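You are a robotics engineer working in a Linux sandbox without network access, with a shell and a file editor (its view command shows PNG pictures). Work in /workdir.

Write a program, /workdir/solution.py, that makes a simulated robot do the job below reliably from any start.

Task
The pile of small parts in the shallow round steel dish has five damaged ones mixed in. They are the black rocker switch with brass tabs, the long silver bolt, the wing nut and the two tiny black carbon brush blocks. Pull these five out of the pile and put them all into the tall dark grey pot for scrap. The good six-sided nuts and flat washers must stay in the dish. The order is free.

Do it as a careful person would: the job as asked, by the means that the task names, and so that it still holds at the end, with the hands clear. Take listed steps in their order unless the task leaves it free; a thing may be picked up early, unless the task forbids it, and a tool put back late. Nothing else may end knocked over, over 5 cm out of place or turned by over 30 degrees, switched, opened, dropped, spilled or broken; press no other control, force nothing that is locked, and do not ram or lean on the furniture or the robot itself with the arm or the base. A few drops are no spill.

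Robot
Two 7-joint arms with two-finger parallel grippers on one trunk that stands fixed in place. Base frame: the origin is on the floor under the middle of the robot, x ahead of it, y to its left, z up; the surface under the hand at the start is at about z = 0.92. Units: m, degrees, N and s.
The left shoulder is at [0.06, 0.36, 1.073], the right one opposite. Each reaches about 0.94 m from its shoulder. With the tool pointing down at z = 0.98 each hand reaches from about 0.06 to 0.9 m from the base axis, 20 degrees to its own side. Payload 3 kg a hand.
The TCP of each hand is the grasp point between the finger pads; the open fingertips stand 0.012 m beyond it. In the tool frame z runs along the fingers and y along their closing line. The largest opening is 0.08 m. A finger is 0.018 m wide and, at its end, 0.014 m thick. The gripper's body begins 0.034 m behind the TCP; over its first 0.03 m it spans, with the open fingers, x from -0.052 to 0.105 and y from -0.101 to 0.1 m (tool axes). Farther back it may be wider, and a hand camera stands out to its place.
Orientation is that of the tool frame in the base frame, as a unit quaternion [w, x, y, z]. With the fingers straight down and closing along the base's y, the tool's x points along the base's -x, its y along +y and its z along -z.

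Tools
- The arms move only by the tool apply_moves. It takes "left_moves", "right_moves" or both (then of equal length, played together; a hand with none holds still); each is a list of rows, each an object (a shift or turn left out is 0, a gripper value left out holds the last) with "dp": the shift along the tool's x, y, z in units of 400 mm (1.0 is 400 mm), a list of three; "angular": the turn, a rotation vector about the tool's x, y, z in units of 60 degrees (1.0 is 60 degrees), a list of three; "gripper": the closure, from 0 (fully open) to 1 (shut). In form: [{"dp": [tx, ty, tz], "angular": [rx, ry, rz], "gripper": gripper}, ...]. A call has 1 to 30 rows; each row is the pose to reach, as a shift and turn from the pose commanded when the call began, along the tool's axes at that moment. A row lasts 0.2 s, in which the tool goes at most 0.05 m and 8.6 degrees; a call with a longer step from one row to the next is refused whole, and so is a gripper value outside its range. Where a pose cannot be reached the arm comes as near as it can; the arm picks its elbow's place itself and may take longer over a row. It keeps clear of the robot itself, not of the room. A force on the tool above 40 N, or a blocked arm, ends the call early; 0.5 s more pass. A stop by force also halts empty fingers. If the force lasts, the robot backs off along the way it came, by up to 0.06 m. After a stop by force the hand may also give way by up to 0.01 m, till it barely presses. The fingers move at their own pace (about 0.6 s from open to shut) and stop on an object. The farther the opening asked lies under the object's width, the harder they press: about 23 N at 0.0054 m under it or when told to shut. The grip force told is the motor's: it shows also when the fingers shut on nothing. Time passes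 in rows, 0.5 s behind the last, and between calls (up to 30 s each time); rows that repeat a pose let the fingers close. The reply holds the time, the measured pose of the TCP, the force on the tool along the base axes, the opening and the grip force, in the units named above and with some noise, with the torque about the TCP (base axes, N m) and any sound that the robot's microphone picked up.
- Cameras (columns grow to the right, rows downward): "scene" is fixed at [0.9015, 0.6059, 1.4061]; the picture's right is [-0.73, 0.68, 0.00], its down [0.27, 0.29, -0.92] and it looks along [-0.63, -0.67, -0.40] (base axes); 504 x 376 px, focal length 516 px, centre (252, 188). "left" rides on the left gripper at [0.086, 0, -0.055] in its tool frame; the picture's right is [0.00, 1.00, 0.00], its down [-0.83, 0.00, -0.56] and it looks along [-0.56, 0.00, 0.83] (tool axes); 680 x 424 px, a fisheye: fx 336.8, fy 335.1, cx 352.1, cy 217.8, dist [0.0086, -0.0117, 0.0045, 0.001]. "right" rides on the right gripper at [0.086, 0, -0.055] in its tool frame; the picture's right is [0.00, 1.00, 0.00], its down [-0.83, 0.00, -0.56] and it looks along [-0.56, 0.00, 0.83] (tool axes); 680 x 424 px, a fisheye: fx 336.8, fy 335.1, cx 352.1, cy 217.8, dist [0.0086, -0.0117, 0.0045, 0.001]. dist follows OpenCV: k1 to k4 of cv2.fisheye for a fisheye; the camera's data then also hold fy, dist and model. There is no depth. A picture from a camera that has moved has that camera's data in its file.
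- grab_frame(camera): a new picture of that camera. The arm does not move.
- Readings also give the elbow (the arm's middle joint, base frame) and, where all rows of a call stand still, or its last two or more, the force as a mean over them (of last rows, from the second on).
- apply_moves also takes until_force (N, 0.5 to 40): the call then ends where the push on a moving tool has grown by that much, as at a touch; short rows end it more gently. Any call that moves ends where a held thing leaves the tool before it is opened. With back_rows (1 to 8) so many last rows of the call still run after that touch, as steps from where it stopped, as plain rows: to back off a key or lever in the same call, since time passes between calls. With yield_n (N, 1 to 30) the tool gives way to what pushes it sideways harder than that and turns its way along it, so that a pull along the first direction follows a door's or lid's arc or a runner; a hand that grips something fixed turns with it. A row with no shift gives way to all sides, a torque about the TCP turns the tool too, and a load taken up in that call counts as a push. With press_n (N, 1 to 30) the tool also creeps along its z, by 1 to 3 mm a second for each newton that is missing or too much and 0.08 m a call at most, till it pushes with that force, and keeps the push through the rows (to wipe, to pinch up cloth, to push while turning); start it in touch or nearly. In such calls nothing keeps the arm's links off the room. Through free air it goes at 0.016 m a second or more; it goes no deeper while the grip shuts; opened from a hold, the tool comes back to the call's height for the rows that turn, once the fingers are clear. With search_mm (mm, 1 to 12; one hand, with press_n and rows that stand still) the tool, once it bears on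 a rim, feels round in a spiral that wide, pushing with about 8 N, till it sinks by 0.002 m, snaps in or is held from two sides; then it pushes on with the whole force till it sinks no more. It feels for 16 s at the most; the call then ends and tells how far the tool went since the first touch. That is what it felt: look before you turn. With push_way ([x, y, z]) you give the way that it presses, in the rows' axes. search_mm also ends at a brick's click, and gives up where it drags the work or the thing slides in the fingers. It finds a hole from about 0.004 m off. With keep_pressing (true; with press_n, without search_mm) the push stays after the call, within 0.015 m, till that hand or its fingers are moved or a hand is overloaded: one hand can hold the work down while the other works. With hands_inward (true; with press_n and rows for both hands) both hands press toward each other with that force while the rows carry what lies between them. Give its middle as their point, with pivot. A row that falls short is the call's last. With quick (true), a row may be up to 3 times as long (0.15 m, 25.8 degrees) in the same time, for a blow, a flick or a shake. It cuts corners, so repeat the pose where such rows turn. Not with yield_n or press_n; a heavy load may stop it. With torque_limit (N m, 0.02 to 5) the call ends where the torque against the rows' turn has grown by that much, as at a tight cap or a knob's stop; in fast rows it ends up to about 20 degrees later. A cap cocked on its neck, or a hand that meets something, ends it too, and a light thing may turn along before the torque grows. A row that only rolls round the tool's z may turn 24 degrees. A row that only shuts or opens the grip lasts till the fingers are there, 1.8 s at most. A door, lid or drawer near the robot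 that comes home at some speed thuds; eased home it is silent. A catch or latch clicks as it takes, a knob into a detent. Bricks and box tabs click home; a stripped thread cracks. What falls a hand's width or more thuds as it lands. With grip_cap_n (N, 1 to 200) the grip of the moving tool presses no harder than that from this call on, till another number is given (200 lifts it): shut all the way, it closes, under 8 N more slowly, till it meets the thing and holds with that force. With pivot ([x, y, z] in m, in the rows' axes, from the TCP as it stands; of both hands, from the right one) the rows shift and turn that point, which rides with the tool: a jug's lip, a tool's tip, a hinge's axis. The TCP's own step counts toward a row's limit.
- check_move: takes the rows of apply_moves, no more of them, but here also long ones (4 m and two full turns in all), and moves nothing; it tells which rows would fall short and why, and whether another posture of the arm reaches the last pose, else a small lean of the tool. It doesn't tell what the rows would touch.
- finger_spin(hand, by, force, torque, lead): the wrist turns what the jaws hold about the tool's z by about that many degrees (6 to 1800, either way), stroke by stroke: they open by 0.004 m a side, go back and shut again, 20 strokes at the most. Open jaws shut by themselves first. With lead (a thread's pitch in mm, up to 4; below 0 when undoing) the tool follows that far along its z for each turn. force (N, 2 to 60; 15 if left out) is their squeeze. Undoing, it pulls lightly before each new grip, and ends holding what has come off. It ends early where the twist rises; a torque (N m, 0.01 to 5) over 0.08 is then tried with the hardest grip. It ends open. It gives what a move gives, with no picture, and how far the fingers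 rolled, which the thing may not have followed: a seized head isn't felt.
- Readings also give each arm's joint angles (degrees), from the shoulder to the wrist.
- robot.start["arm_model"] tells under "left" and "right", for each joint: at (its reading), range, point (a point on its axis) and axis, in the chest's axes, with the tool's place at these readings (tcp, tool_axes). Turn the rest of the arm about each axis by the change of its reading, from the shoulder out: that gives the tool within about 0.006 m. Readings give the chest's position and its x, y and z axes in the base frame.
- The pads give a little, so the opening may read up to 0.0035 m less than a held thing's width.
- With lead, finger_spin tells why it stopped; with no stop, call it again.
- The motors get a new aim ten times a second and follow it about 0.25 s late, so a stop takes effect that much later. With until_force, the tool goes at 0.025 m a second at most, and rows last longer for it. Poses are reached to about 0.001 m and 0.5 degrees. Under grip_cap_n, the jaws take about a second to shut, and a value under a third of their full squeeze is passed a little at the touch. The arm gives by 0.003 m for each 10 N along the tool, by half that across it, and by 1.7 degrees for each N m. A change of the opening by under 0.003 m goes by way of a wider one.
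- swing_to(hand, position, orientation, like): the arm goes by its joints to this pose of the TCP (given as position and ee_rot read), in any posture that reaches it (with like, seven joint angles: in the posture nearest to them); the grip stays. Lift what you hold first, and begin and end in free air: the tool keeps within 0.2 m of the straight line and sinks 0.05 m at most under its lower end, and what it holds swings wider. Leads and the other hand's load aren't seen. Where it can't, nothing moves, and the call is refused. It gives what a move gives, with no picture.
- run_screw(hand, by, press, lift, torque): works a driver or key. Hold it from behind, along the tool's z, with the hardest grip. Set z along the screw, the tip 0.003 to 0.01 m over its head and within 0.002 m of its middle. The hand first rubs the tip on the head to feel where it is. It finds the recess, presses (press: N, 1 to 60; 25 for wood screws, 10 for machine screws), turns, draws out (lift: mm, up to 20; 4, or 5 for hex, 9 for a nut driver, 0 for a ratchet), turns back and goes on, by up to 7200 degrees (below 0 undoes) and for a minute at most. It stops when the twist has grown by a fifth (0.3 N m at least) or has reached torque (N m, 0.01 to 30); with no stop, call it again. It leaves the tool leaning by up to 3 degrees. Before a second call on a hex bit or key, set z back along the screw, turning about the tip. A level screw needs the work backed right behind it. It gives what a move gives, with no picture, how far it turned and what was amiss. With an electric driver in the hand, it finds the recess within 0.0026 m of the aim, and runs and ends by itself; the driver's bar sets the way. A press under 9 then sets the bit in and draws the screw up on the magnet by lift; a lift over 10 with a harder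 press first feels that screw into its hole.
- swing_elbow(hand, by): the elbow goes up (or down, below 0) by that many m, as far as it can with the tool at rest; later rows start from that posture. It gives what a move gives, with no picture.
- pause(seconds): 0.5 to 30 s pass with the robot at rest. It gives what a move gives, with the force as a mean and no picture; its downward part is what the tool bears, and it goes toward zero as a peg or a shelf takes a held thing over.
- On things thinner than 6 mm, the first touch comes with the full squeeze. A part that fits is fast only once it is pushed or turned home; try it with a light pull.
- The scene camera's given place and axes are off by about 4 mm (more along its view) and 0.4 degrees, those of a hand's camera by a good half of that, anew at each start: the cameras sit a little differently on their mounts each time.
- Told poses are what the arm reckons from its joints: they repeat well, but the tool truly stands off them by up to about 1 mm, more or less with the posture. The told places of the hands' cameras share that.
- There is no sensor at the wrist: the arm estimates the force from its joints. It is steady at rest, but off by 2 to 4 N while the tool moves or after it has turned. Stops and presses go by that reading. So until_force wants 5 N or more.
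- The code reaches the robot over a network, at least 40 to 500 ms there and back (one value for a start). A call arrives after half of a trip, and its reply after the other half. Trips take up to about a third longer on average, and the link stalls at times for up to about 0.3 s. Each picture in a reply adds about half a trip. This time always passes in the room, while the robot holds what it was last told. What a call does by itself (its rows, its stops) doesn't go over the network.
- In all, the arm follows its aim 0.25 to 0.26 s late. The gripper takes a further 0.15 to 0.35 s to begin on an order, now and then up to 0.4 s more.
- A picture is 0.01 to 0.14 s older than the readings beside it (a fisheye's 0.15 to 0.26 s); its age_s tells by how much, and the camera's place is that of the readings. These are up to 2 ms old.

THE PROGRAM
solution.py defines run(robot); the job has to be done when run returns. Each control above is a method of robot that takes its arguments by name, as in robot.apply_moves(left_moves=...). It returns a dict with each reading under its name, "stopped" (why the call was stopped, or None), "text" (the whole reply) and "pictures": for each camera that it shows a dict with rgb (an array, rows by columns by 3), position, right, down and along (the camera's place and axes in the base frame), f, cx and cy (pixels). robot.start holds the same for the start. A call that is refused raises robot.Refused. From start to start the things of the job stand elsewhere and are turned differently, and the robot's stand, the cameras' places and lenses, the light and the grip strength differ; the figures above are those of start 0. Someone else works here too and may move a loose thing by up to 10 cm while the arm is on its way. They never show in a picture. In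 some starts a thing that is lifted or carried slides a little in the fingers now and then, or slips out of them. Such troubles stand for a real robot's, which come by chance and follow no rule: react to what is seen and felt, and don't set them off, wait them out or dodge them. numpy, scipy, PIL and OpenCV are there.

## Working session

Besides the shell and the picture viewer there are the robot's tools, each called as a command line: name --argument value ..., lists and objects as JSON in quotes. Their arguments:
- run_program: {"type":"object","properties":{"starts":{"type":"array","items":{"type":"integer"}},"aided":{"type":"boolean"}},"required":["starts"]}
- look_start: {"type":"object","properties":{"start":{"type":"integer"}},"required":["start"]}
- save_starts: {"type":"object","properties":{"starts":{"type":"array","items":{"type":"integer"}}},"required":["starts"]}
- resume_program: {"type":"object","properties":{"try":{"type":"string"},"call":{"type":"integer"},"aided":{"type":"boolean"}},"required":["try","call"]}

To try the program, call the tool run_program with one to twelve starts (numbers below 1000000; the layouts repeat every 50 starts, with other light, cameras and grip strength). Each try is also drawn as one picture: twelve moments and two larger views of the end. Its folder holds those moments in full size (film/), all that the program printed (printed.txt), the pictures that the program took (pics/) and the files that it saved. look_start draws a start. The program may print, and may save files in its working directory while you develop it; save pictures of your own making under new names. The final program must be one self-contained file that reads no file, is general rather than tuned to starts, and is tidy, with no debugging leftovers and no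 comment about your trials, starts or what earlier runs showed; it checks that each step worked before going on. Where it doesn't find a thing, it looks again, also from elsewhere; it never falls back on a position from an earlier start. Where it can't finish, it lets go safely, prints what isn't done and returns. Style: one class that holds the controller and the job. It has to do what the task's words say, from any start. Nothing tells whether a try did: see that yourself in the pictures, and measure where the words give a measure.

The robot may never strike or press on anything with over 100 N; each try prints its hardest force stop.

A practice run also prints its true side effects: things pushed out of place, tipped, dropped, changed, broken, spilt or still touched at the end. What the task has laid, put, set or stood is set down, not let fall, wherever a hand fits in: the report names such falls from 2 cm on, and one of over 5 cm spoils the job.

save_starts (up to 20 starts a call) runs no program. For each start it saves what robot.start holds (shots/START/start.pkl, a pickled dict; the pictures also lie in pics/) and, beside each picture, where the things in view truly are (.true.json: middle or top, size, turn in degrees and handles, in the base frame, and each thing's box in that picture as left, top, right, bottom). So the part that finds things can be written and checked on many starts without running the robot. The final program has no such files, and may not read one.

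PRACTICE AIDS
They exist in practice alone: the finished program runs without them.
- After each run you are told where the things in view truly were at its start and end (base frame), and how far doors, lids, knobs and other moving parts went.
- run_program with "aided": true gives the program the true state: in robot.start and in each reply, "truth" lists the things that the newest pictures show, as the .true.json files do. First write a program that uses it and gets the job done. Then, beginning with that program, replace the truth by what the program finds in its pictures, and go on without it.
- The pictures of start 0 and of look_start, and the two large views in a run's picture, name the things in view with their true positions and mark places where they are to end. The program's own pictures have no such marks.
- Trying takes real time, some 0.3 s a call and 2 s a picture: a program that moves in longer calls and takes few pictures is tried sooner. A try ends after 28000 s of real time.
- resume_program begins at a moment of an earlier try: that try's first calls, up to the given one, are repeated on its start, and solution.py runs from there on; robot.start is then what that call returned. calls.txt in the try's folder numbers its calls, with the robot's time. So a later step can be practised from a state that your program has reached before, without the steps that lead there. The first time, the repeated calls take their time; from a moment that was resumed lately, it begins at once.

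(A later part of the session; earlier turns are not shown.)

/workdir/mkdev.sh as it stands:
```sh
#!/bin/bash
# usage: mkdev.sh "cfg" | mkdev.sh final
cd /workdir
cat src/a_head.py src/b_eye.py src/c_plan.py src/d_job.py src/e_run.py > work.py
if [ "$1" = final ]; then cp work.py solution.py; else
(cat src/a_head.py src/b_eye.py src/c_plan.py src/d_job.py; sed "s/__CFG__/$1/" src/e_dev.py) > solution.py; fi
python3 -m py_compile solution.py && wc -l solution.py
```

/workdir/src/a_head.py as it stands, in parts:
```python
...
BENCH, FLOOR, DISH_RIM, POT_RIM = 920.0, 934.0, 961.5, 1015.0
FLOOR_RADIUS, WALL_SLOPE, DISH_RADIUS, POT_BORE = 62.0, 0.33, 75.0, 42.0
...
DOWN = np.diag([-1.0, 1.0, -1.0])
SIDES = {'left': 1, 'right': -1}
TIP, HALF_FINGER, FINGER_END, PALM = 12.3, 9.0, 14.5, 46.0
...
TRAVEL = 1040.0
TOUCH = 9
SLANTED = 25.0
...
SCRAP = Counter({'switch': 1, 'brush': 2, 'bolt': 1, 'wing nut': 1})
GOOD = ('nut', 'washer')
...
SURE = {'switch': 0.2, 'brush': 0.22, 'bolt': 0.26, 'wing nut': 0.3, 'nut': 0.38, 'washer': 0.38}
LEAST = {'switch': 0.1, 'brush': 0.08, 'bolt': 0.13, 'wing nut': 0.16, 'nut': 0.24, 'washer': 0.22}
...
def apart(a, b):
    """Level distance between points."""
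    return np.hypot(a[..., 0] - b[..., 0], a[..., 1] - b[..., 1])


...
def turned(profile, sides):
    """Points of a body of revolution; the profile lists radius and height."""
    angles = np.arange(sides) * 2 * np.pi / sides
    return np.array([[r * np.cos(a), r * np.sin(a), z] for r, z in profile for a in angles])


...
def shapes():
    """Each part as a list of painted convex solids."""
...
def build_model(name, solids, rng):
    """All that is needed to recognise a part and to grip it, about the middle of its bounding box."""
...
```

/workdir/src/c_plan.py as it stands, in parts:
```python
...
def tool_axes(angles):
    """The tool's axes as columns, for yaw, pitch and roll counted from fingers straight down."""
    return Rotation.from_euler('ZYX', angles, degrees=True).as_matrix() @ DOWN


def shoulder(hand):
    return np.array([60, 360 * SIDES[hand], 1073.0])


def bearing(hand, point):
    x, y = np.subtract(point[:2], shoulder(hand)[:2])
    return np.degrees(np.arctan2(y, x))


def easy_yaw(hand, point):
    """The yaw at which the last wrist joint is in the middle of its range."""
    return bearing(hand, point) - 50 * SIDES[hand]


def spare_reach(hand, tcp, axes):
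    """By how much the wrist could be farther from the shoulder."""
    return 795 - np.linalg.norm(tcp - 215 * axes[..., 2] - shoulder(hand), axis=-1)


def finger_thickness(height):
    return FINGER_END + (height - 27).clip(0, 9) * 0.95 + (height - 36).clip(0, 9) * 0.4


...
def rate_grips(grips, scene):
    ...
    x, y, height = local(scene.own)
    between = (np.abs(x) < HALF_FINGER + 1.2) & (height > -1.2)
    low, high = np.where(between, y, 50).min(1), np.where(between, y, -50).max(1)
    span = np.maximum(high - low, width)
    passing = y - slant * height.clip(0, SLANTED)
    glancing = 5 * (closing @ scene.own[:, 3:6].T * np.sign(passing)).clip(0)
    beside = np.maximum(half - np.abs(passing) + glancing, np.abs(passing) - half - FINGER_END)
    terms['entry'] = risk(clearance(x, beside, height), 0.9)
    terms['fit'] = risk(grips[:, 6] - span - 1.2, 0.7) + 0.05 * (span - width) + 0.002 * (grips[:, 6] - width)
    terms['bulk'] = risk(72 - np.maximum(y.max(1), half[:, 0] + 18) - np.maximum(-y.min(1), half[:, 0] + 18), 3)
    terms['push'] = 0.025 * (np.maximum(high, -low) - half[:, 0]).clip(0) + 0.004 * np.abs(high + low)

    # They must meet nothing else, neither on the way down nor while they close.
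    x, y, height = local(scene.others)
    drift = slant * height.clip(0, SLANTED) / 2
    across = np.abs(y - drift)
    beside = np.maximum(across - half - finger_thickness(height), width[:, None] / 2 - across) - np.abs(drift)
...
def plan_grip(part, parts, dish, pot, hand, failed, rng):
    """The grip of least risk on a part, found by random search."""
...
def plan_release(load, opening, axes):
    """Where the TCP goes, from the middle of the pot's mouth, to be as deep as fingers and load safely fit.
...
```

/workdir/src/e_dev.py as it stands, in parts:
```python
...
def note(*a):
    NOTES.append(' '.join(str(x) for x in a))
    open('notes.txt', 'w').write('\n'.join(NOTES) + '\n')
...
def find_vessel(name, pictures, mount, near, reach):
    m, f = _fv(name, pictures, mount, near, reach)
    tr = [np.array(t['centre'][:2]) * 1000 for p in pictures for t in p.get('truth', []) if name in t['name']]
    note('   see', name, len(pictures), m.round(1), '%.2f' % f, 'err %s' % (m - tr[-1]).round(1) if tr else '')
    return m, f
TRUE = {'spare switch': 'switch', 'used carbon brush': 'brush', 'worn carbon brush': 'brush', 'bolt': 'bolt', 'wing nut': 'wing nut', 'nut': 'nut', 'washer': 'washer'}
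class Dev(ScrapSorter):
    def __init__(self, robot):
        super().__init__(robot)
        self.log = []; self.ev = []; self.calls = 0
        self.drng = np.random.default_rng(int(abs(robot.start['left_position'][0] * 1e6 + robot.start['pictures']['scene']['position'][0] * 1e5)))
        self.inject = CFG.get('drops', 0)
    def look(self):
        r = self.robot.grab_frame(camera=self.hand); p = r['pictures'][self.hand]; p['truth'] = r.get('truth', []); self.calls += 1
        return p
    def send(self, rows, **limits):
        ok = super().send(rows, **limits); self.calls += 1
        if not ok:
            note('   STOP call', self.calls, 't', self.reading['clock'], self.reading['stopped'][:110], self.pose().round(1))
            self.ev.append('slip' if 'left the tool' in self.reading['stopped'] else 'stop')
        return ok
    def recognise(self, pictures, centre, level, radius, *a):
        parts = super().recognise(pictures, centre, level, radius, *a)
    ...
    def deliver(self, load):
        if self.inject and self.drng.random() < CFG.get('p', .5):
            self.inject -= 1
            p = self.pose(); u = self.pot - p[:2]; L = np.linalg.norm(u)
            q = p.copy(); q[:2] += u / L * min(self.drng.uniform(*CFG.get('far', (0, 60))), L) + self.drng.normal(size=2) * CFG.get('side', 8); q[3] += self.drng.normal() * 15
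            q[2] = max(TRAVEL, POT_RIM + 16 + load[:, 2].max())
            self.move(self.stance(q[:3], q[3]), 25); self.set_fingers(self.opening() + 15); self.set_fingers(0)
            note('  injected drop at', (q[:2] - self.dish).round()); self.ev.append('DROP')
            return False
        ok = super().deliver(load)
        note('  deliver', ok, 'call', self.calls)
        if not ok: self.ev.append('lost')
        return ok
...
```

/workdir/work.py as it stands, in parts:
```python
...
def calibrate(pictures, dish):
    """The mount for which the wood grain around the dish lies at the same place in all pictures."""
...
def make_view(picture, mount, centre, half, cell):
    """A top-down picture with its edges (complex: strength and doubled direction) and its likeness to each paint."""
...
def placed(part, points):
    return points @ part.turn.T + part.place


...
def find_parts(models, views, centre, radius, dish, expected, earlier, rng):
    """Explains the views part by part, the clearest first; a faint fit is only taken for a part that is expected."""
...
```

View /workdir/runs/017_start0/film.png

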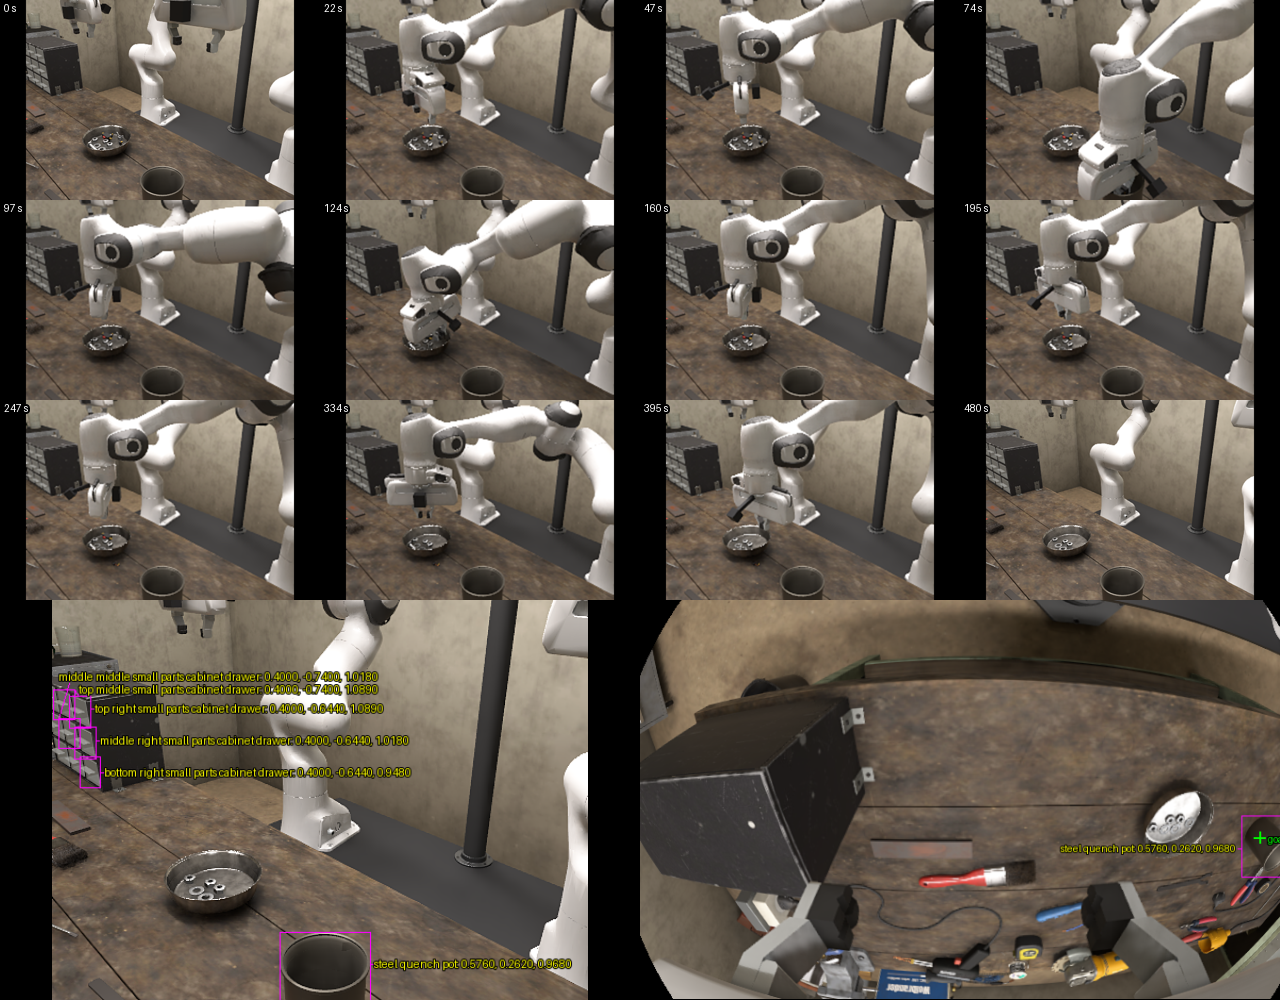

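```bash
cd /workdir; for d in runs/009_* runs/012_* runs/013_* runs/017_*; do echo $d $(stat -c '%y' $d/solution.py | cut -c12-19) $(stat -c '%y' $d/log.pkl | cut -c12-19) $(stat -c '%y' $d/film.png | cut -c12-19) calls $(wc -l < $d/calls.txt) pics $(ls $d/pics/*.png | wc -l) $(tail -1 $d/calls.txt); done; ls -la --time-style=full-iso runs/017_start0/pics | awk '{print $7,$9}' | grep png | sed -n '1,70p' | cut -c1-8,19- | tr '\n' ' '; nproc; du -sh runs
```

```text
runs/009_start1 22:00:56 22:07:56 00:00:00 calls 129 pics 49 129 211.0 s grab_frame
runs/009_start10 22:00:57 00:00:00 calls 121 pics 47 121 169.7 s apply_moves
runs/009_start12 22:01:41 22:07:56 00:00:00 calls 144 pics 54 144 182.1 s grab_frame
runs/009_start2 22:00:57 22:07:13 00:00:00 calls 118 pics 45 118 189.3 s grab_frame
runs/009_start3 22:01:43 22:09:31 00:00:00 calls 130 pics 50 130 169.6 s grab_frame
runs/009_start5 22:01:44 22:07:44 00:00:00 calls 128 pics 49 128 156.8 s grab_frame
runs/009_start6 22:01:44 22:07:20 00:00:00 calls 128 pics 49 128 144.2 s grab_frame
runs/009_start8 22:00:57 22:11:31 00:00:00 calls 187 pics 70 187 313.9 s grab_frame
runs/012_start13 22:31:03 22:37:13 00:00:00 calls 134 pics 47 134 192.5 s grab_frame
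runs/012_start14 22:31:06 22:37:04 00:00:00 calls 132 pics 47 132 179.9 s grab_frame
runs/012_start15 22:31:08 22:36:52 00:00:00 calls 132 pics 47 132 193.9 s grab_frame
runs/012_start16 22:31:56 22:37:38 00:00:00 calls 132 pics 47 132 179.8 s grab_frame
runs/012_start17 22:31:57 22:37:45 00:00:00 calls 131 pics 47 131 186.7 s grab_frame
runs/012_start18 22:31:06 22:36:34 00:00:00 calls 132 pics 47 132 163.5 s grab_frame
runs/013_start19 23:01:03 23:05:20 00:00:00 calls 106 pics 35 106 179.7 s grab_frame
runs/013_start21 23:01:03 23:04:42 00:00:00 calls 106 pics 35 106 140.4 s grab_frame
runs/013_start22 23:01:02 23:04:58 00:00:00 calls 105 pics 35 105 147.4 s grab_frame
runs/017_start0 00:28:26 00:47:32 00:00:00 calls 237 pics 78 237 479.7 s apply_moves
00:00:00 000_left.png 00:00:00 000_right.png 00:00:00 000_scene.png 00:00:00 004_left.png 00:00:00 006_left.png 00:00:00 009_left.png 00:00:00 011_left.png 00:00:00 013_left.png 00:00:00 016_left.png 00:00:00 018_left.png 00:00:00 021_left.png 00:00:00 023_left.png 00:00:00 026_left.png 00:00:00 029_left.png 00:00:00 036_left.png 00:00:00 046_left.png 00:00:00 054_left.png 00:00:00 056_left.png 00:00:00 059_left.png 00:00:00 061_left.png 00:00:00 064_left.png 00:00:00 066_left.png 00:00:00 069_left.png 00:00:00 077_left.png 00:00:00 087_left.png 00:00:00 094_left.png 00:00:00 096_left.png 00:00:00 099_left.png 00:00:00 101_left.png 00:00:00 103_left.png 00:00:00 105_left.png 00:00:00 108_left.png 00:00:00 114_left.png 00:00:00 123_left.png 00:00:00 126_left.png 00:00:00 128_left.png 00:00:00 130_left.png 00:00:00 132_left.png 00:00:00 135_left.png 00:00:00 143_left.png 00:00:00 153_left.png 00:00:00 155_left.png 00:00:00 157_left.png 00:00:00 159_left.png 00:00:00 161_left.png 00:00:00 163_left.png 00:00:00 168_left.png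 00:00:00 177_left.png 00:00:00 183_left.png 00:00:00 186_left.png 00:00:00 188_left.png 00:00:00 190_left.png 00:00:00 192_left.png 00:00:00 194_left.png 00:00:00 196_left.png 00:00:00 201_left.png 00:00:00 210_left.png 00:00:00 216_left.png 00:00:00 218_left.png 00:00:00 220_left.png 00:00:00 223_left.png 00:00:00 225_left.png 00:00:00 227_left.png 00:00:00 229_left.png 00:00:00 231_left.png 00:00:00 234_left.png 00:00:00 236_left.png 00:00:00 238_left.png 00:00:00 240_left.png 00:00:00 242_left.png 2
1.2G	runsstat: cannot statx 'runs/009_start10/log.pkl': No such file or directory
```

```bash
cd /workdir; cat > src/d_job.py <<'E'
class ScrapSorter:
    """Moves the arms, looks through their cameras and does the job."""

    def __init__(self, robot):
        self.robot, self.reading = robot, robot.start
        self.rng = np.random.default_rng(0)
        self.models = [build_model(name, solids, self.rng) for name, solids in shapes().items()]
        self.hand = 'left'
        self.yaws = dict.fromkeys(SIDES, 0.0)
        self.mounts = {}
        self.dish = self.pot = None
        self.to_do = SCRAP.copy()
        self.pile = []
        self.held = 0.0
        self.failed = []
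        self.drops = []

    # ---- Controller ----

    def pose(self):
        """The measured place of the TCP, then yaw, pitch and roll; the yaw counts whole turns too."""
        w, x, y, z = self.reading[self.hand + '_ee_rot']
        angles = Rotation.from_matrix(Rotation.from_quat([x, y, z, w]).as_matrix() @ DOWN).as_euler('ZYX', degrees=True)
        angles[0] += 360 * round((self.yaws[self.hand] - angles[0]) / 360)
        return np.r_[np.array(self.reading[self.hand + '_position']) * 1000, angles]

    def opening(self):
        return self.reading[self.hand + '_opening'] * 1000

    def send(self, rows, **limits):
        """Plays rows and notes the place where a held part is lost. Returns False if the arm was stopped."""
        self.reading = self.robot.apply_moves(**{self.hand + '_moves': rows}, **limits)
        stopped = self.reading['stopped']
        if self.held and stopped:
            self.reading = self.robot.pause(seconds=1)
        if self.held and self.opening() < max(0.8, self.held / 4):
            self.held = 0.0
            self.drops.append(self.pose()[:2])
        return not stopped

    def move(self, goal, step=40, rest=0, **limits):
        """Goes straight to a pose, by step in each row, and stays for rest rows. Returns whether it got there."""
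        start = self.pose()
        count = int(max(np.linalg.norm((goal - start)[:3]) / step, np.abs(goal - start)[3:].sum() / 7.5)) + 1
        path = np.linspace(start, goal, count + 1)[[*range(1, count + 1), *[count] * rest]]
        for leg in np.array_split(path, len(path) // 21 + 1):
            here = self.pose()
            axes = tool_axes(here[3:])
            shifts = (leg[:, :3] - here[:3]) @ axes / 400
            turns = Rotation.from_matrix(axes.T @ tool_axes(leg[:, 3:])).as_rotvec(degrees=True) / 60
            self.yaws[self.hand] = leg[:, 3].mean()
            rows = [{'dp': shift, 'angular': turn} for shift, turn in zip(shifts.tolist(), turns.tolist())]
            if not self.send(rows, **limits) or np.abs(self.pose() - leg[-1]).max() > 6:
                return False
        return True

    def set_fingers(self, opening):
        self.send([{'gripper': float(np.clip(1 - opening / 80, 0, 1))}] * 3)

    def rise(self, height=None, step=40):
        """Goes straight up, by default till the hand is clear of everything on the bench."""
        here = self.pose()
        height = height or clear_height(here[3:])
        return here[2] > height - 2 or self.move(np.r_[here[:2], height, here[3:]], step)

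    def stance(self, point, yaw):
        """The pose at a point that is nearest to this yaw and leans outward no more than the reach needs."""
        easy = easy_yaw(self.hand, point)
        yaw = np.clip(yaw, easy - 140, easy + 140)
        outward = np.radians(yaw - bearing(self.hand, point))
        for lean in range(0, 31, 2):
            angles = [yaw, -lean * np.cos(outward), -lean * np.sin(outward)]
            pose = np.r_[point[:2], max(point[2], clear_height(angles)), angles]
            if spare_reach(self.hand, pose[:3], tool_axes(angles)) > 0:
                break
        return pose

    def travel(self, point, yaw, step=40):
        """Goes over everything to a point and comes to rest; a move that is cut short is taken up once more."""
        self.rise()
        return any(self.move(self.stance(point, yaw), step, rest=2) for _ in range(2))

    def park(self):
        self.travel([300, 420 * SIDES[self.hand], 1280], 0)

    def choose_hand(self):
        """Changes to the other arm if this one is stretched and that one reaches the dish and the pot better."""
        need = {hand: max(apart(self.dish, shoulder(hand)) + 70, apart(self.pot, shoulder(hand))) for hand in SIDES}
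        best = min(need, key=need.get)
        if need[self.hand] > max(780, need[best] + 20):
            self.park()
            self.hand = best

    # ---- Looking ----

    def mount(self):
        return self.mounts.get(self.hand, np.zeros(6))

    def look(self):
        return self.robot.grab_frame(camera=self.hand)['pictures'][self.hand]

    def look_from(self, point, yaw):
        self.travel(point, yaw)
        return self.look()

    def locate(self, name, last=None):
        """Finds the dish or the pot from one lookout after another and makes sure of it from close by."""
        lookouts = [] if last is None else [([*last, 1150], self.pose()[3] + turn) for turn in (0, 90, -90)]
        lookouts += [([x, y * SIDES[self.hand], 1270], 0) for x, y in ((330, 120), (480, 120), (260, 380), (450, -80))]
        for point, yaw in lookouts:
            guess, fit = find_vessel(name, [self.look_from(point, yaw)], self.mount(), [point[0] + 100, point[1]], 380)
            if fit > 0.22 and apart(guess, shoulder(self.hand)) < 920:
                middle, fit = find_vessel(name, [self.look_from([*guess, 1120], yaw)], self.mount(), guess, 30)
                if fit > 0.27:
                    return middle
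        raise RuntimeError(f'the {name} is nowhere to be seen')

    def sight(self, name, near, reach):
        """The middle of the dish or the pot if a picture from here shows it within reach of a place, else None."""
        middle, fit = find_vessel(name, [self.look()], self.mount(), near, reach + 6)
        return middle if fit > 0.2 and apart(middle, near) < reach else None

    def circle_round(self, centre, inset=0):
        """Pictures of a place from six sides; an inset brings the camera nearer to straight above it."""
        yaws = easy_yaw(self.hand, centre) + np.linspace(-130, 130, 6) + self.rng.uniform(-10, 10)
        if abs(yaws[-1] - self.pose()[3]) < abs(yaws[0] - self.pose()[3]):
            yaws = yaws[::-1]
        ahead = np.column_stack([np.cos(np.radians(yaws)), np.sin(np.radians(yaws))])
        return [self.look_from([*(centre + inset * way), TRAVEL], yaw) for way, yaw in zip(ahead, yaws)]

    def recognise(self, pictures, centre, level, radius, earlier=()):
        views = [make_view(picture, self.mount(), [*centre, level + 6], radius + 20, 0.4) for picture in pictures]
        return find_parts(self.models, views, centre, radius, self.dish, self.to_do, earlier, self.rng)

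    def survey_dish(self):
        """Brings the place of the dish and the list of the parts in it up to date."""
        before = self.dish
        for _ in range(4):
            self.choose_hand()
            if self.hand in self.mounts:
                pictures = self.circle_round(self.dish)
            else:
                higher = self.look_from([*self.dish, 1120], 0)
                pictures = self.circle_round(self.dish)
                self.mounts[self.hand] = calibrate([higher, *pictures], self.dish)
            middle, fit = find_vessel('dish', pictures, self.mount(), self.dish, 21)
            if fit > 0.2:
                self.dish = middle
                for part in self.pile:
                    part.place = part.place + [*(middle - before), 0]
                self.pile = self.recognise(pictures, middle, FLOOR, 70, self.pile)
                return
            self.dish = self.locate('dish', self.dish)
        raise RuntimeError('the dish cannot be seen clearly')

    def survey_bench(self, centre):
        """The parts around a place on the bench; one that lies near the edge of the view is looked at again."""
        parts = self.recognise(self.circle_round(centre), centre, BENCH, 70)
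        strays = [part for part in parts if part.kind in self.to_do and self.confidence(part) > 0]
        best = max(strays, key=self.confidence, default=None)
        if best is not None and apart(best.place, centre) > 45:
            parts = self.recognise(self.circle_round(best.place[:2]), best.place[:2], BENCH, 70, parts)
        return parts

    def survey_pot(self):
        """Ticks off the parts that are seen for sure in the pot."""
        self.pot = self.locate('pot', self.pot)
        parts = self.recognise(self.circle_round(self.pot, 45), self.pot, BENCH + 4, POT_BORE)
        self.to_do &= SCRAP - Counter(part.kind for part in parts
                                      if part.score > SURE[part.kind] and apart(part.place, self.pot) < POT_BORE)

    def confidence(self, part):
        """Runs from 0 for the faintest fit to 1 for a sure one, and falls with every vain grip at that place."""
        if part.kind in GOOD or apart(part.place, self.pot) < POT_BORE + 4:
            return -np.inf
        vain = sum(apart(row, part.place) < part.model.size for row in self.failed)
        return (part.score - LEAST[part.kind]) / (SURE[part.kind] - LEAST[part.kind]) - 0.2 * vain

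    # ---- Handling ----

    def pick(self, grip):
        """Takes a part up. Returns its corners in the tool frame, or None if the hand comes up empty."""
        tips, angles, (opening, slant) = grip.row[:3], grip.row[3:6].copy(), grip.row[6:]
        angles[0] += 360 * round((easy_yaw(self.hand, tips) - angles[0]) / 360)
        axes = tool_axes(angles)
        tcp = tips - TIP * axes[:, 2]

        def short_by(distance):
            return np.r_[tcp - distance * axes[:, 2] + min(distance, SLANTED) * slant * axes[:, 1], angles]

        overhead = np.r_[short_by(55)[:2], clear_height(angles), angles]
        self.rise(overhead[2])
        self.set_fingers(opening)
        if self.move(overhead) and self.move(short_by(55), 10, rest=2, until_force=2 * TOUCH):
            if apart(grip.part.place, self.dish) < DISH_RADIUS and self.sight('dish', self.dish, 5) is None:
                return None
            if self.move(short_by(SLANTED), 5, until_force=TOUCH):
                self.move(short_by(0), 2.5, until_force=TOUCH)
        shortfall = np.linalg.norm(tcp - self.pose()[:3])
        if shortfall < 3:
            self.set_fingers(0)
            if max(1, grip.width - 4) < self.opening() < grip.span + 1.3:
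                self.held = self.opening()
                if self.rise(tcp[2] + 25, 5) and self.rise(step=20) and self.held:
                    return (placed(grip.part, grip.part.model.feet) - tcp) @ axes
                if self.held:
                    self.move(short_by(0), 3, until_force=TOUCH)
                    self.held = 0.0
            self.set_fingers(opening)
        self.failed.append(grip.row)
        if self.pose()[2] < short_by(SLANTED)[2]:
            self.move(short_by(SLANTED), 8)
        if shortfall > 15:
            self.pot = self.locate('pot', self.pot)
        return None

    def deliver(self, load):
        """Carries the held part to the pot and lets it go deep inside. Returns whether it got there."""
        opening = self.held + 7
        height = POT_RIM + 16 + max(TIP, load[:, 2].max(), -(load @ tool_axes(self.pose()[3:])[2]).min())
        for attempt in range(5):
            self.rise(height, 20)
            over = self.stance([*self.pot, height], self.pose()[3])
            offset = plan_release(load, opening, tool_axes(over[3:]))
            over[:2] += offset[:2]
            arrived = self.held and self.move(over, 25, rest=2)
            if not self.held:
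                return False
            middle = self.sight('pot', self.pot, 15)
            if middle is None:
                self.pot = self.locate('pot', self.pot)
                continue
            over[:2] += middle - self.pot
            self.pot = middle
            inside = np.r_[over[:2], POT_RIM + offset[2] + 5 * attempt, over[3:]]
            if arrived and self.move(over, 10) and self.move(inside, 5, until_force=TOUCH) and self.held:
                self.held = 0.0
                self.set_fingers(opening)
                self.move(over, 10)
                self.set_fingers(0)
                if self.opening() > 0.8:
                    self.held = self.opening()
                elif self.sight('pot', self.pot, 15) is None:
                    self.drops.append(over[:2])
                    return False
                else:
                    return True
        return False

    def put_back(self):
        """Sets a part that is still held down in the dish."""
        if self.held:
            self.rise(POT_RIM + 75, 20)
            self.travel([*self.dish, POT_RIM + 75], self.pose()[3], 25)
            here = self.pose()
            self.move(np.r_[here[:2], FLOOR + TIP + 3, here[3:]], 5, until_force=TOUCH)
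            self.held = 0.0
            self.set_fingers(self.opening() + 8)
            self.rise()

    # ---- The job ----

    def fetch(self, targets, parts):
        """Takes the target with the safest grip to the pot. Heavy ones go early, lest they land on the switch."""
        grips = [plan_grip(part, parts, self.dish, self.pot, self.hand, self.failed, self.rng) for part in targets]
        grip = min(grips, key=lambda grip: grip.cost - 0.7 * (grip.part.kind in ('bolt', 'wing nut')))
        load = self.pick(grip)
        if load is not None and self.deliver(load):
            self.to_do -= Counter([grip.part.kind])
        elif load is None and apart(grip.part.place, self.dish) > DISH_RADIUS:
            self.drops.append(grip.part.place[:2])
        self.put_back()

    def seek(self):
        """Looks for the next parts to fetch: in the dish, then ever farther around the places where one was lost.

        A faint fit is trusted more, the more places have been searched. Returns the targets and all parts near them.
        """
        self.survey_dish()
        sure = [part for part in self.pile if part.kind in SCRAP and part.score > SURE[part.kind]]
        if not self.to_do or any(self.confidence(part) > 0.5 for part in sure):
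            return sure, self.pile
        spots = [(drop, 0.5) for drop in self.drops[::-1]]
        spots += [(drop + way[:2], 0.8) for drop in self.drops[-1:] for way in turned([(115, 0)], 6)]
        scenes, searched = [self.pile], [self.dish]
        for spot, enough in spots:
            if min(apart(spot, place) for place in searched) < 25:
                continue
            searched.append(spot)
            scenes.append(self.survey_bench(spot))
            if any(self.confidence(part) > enough for scene in scenes for part in scene):
                break
            if len(searched) == 2 and apart(spot, self.pot) < 100:
                self.survey_pot()
                if not self.to_do:
                    return [], self.pile
        found = [(part, scene) for scene in scenes for part in scene if part.kind in self.to_do]
        part, scene = max(found, key=lambda pair: self.confidence(pair[0]), default=(None, []))
        return [part] if part and self.confidence(part) > -1 else [], scene

    def work(self):
        self.hand = 'right'
        self.park()
        self.hand = 'left'
        self.pot = self.locate('pot')
        self.dish = self.locate('dish')
        empty_looks = 0
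        for _ in range(25):
            targets, parts = self.seek()
            if targets:
                self.fetch(targets, parts)
            elif not self.to_do or empty_looks == 2:
                return
            else:
                empty_looks += 1

    def run(self):
        try:
            self.work()
        except (RuntimeError, self.robot.Refused) as trouble:
            print('Giving up:', trouble)
        self.put_back()
        self.park()
        if self.to_do:
            print('Not done; not seen to reach the pot:', ', '.join(self.to_do.elements()))
        else:
            print('Done: the five damaged parts are in the pot.')


E
python3 - <<'E'
def sub(f,a,b):
    s=open(f).read(); assert s.count(a)==1,(f,a,s.count(a)); open(f,'w').write(s.replace(a,b))
sub('src/c_plan.py',"def finger_thickness(","""def clear_height(angles):
    \"\"\"The height of the TCP at which the hand, leaning as it does, passes over the pot.\"\"\"
    return TRAVEL + 120 * (tool_axes(angles)[:2, 2] ** 2).sum()


def finger_thickness(""")
sub('src/c_plan.py',"0.05 * (span - width)","0.09 * (span - width)")
sub('src/e_dev.py',"""self.move(self.stance(q[:3], q[3]), 25); self.set_fingers(self.opening() + 15); self.set_fingers(0)""","""self.rise(q[2]); self.move(self.stance(q[:3], q[3]), 25); self.set_fingers(self.opening() + 15); self.set_fingers(0)""")
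sub('src/e_dev.py',"""        ok = super().send(rows, **limits); self.calls += 1
        if not ok:
            note('   STOP call', self.calls, 't', self.reading['clock'], self.reading['stopped'][:110], self.pose().round(1))
            self.ev.append('slip' if 'left the tool' in self.reading['stopped'] else 'stop')
        return ok
""","""        return super().send(rows, **limits)
""")
sub('src/e_dev.py',"""class Dev(ScrapSorter):
    def __init__(self, robot):
        super().__init__(robot)
""","""class Spy:
    def __init__(s, robot, dev): s.r = robot; s.d = dev; s.start = robot.start; s.Refused = robot.Refused
    def grab_frame(s, **k): return s.r.grab_frame(**k)
    def pause(s, **k): s.d.calls += 1; return s.r.pause(**k)
    def apply_moves(s, **k):
        r = s.r.apply_moves(**k); s.d.calls += 1
        if r['stopped']:
            note('   STOP call', s.d.calls, 't', r['clock'], r['stopped'][:90], np.array(r[s.d.hand + '_position']) * 1000, 'op', r[s.d.hand + '_opening'])
            s.d.ev.append('slip' if 'left the tool' in r['stopped'] else 'stop')
        return r
class Dev(ScrapSorter):
    def move(self, goal, *a, **k):
        ok = super().move(goal, *a, **k)
        if not ok: note('   short', (self.pose() - goal).round(1), self.reading[self.hand + '_joint angles'])
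        return ok
    def __init__(self, robot):
        super().__init__(Spy(robot, self))
""")
E
./mkdev.sh "drops=0"
```

```text
1160 solution.py
```

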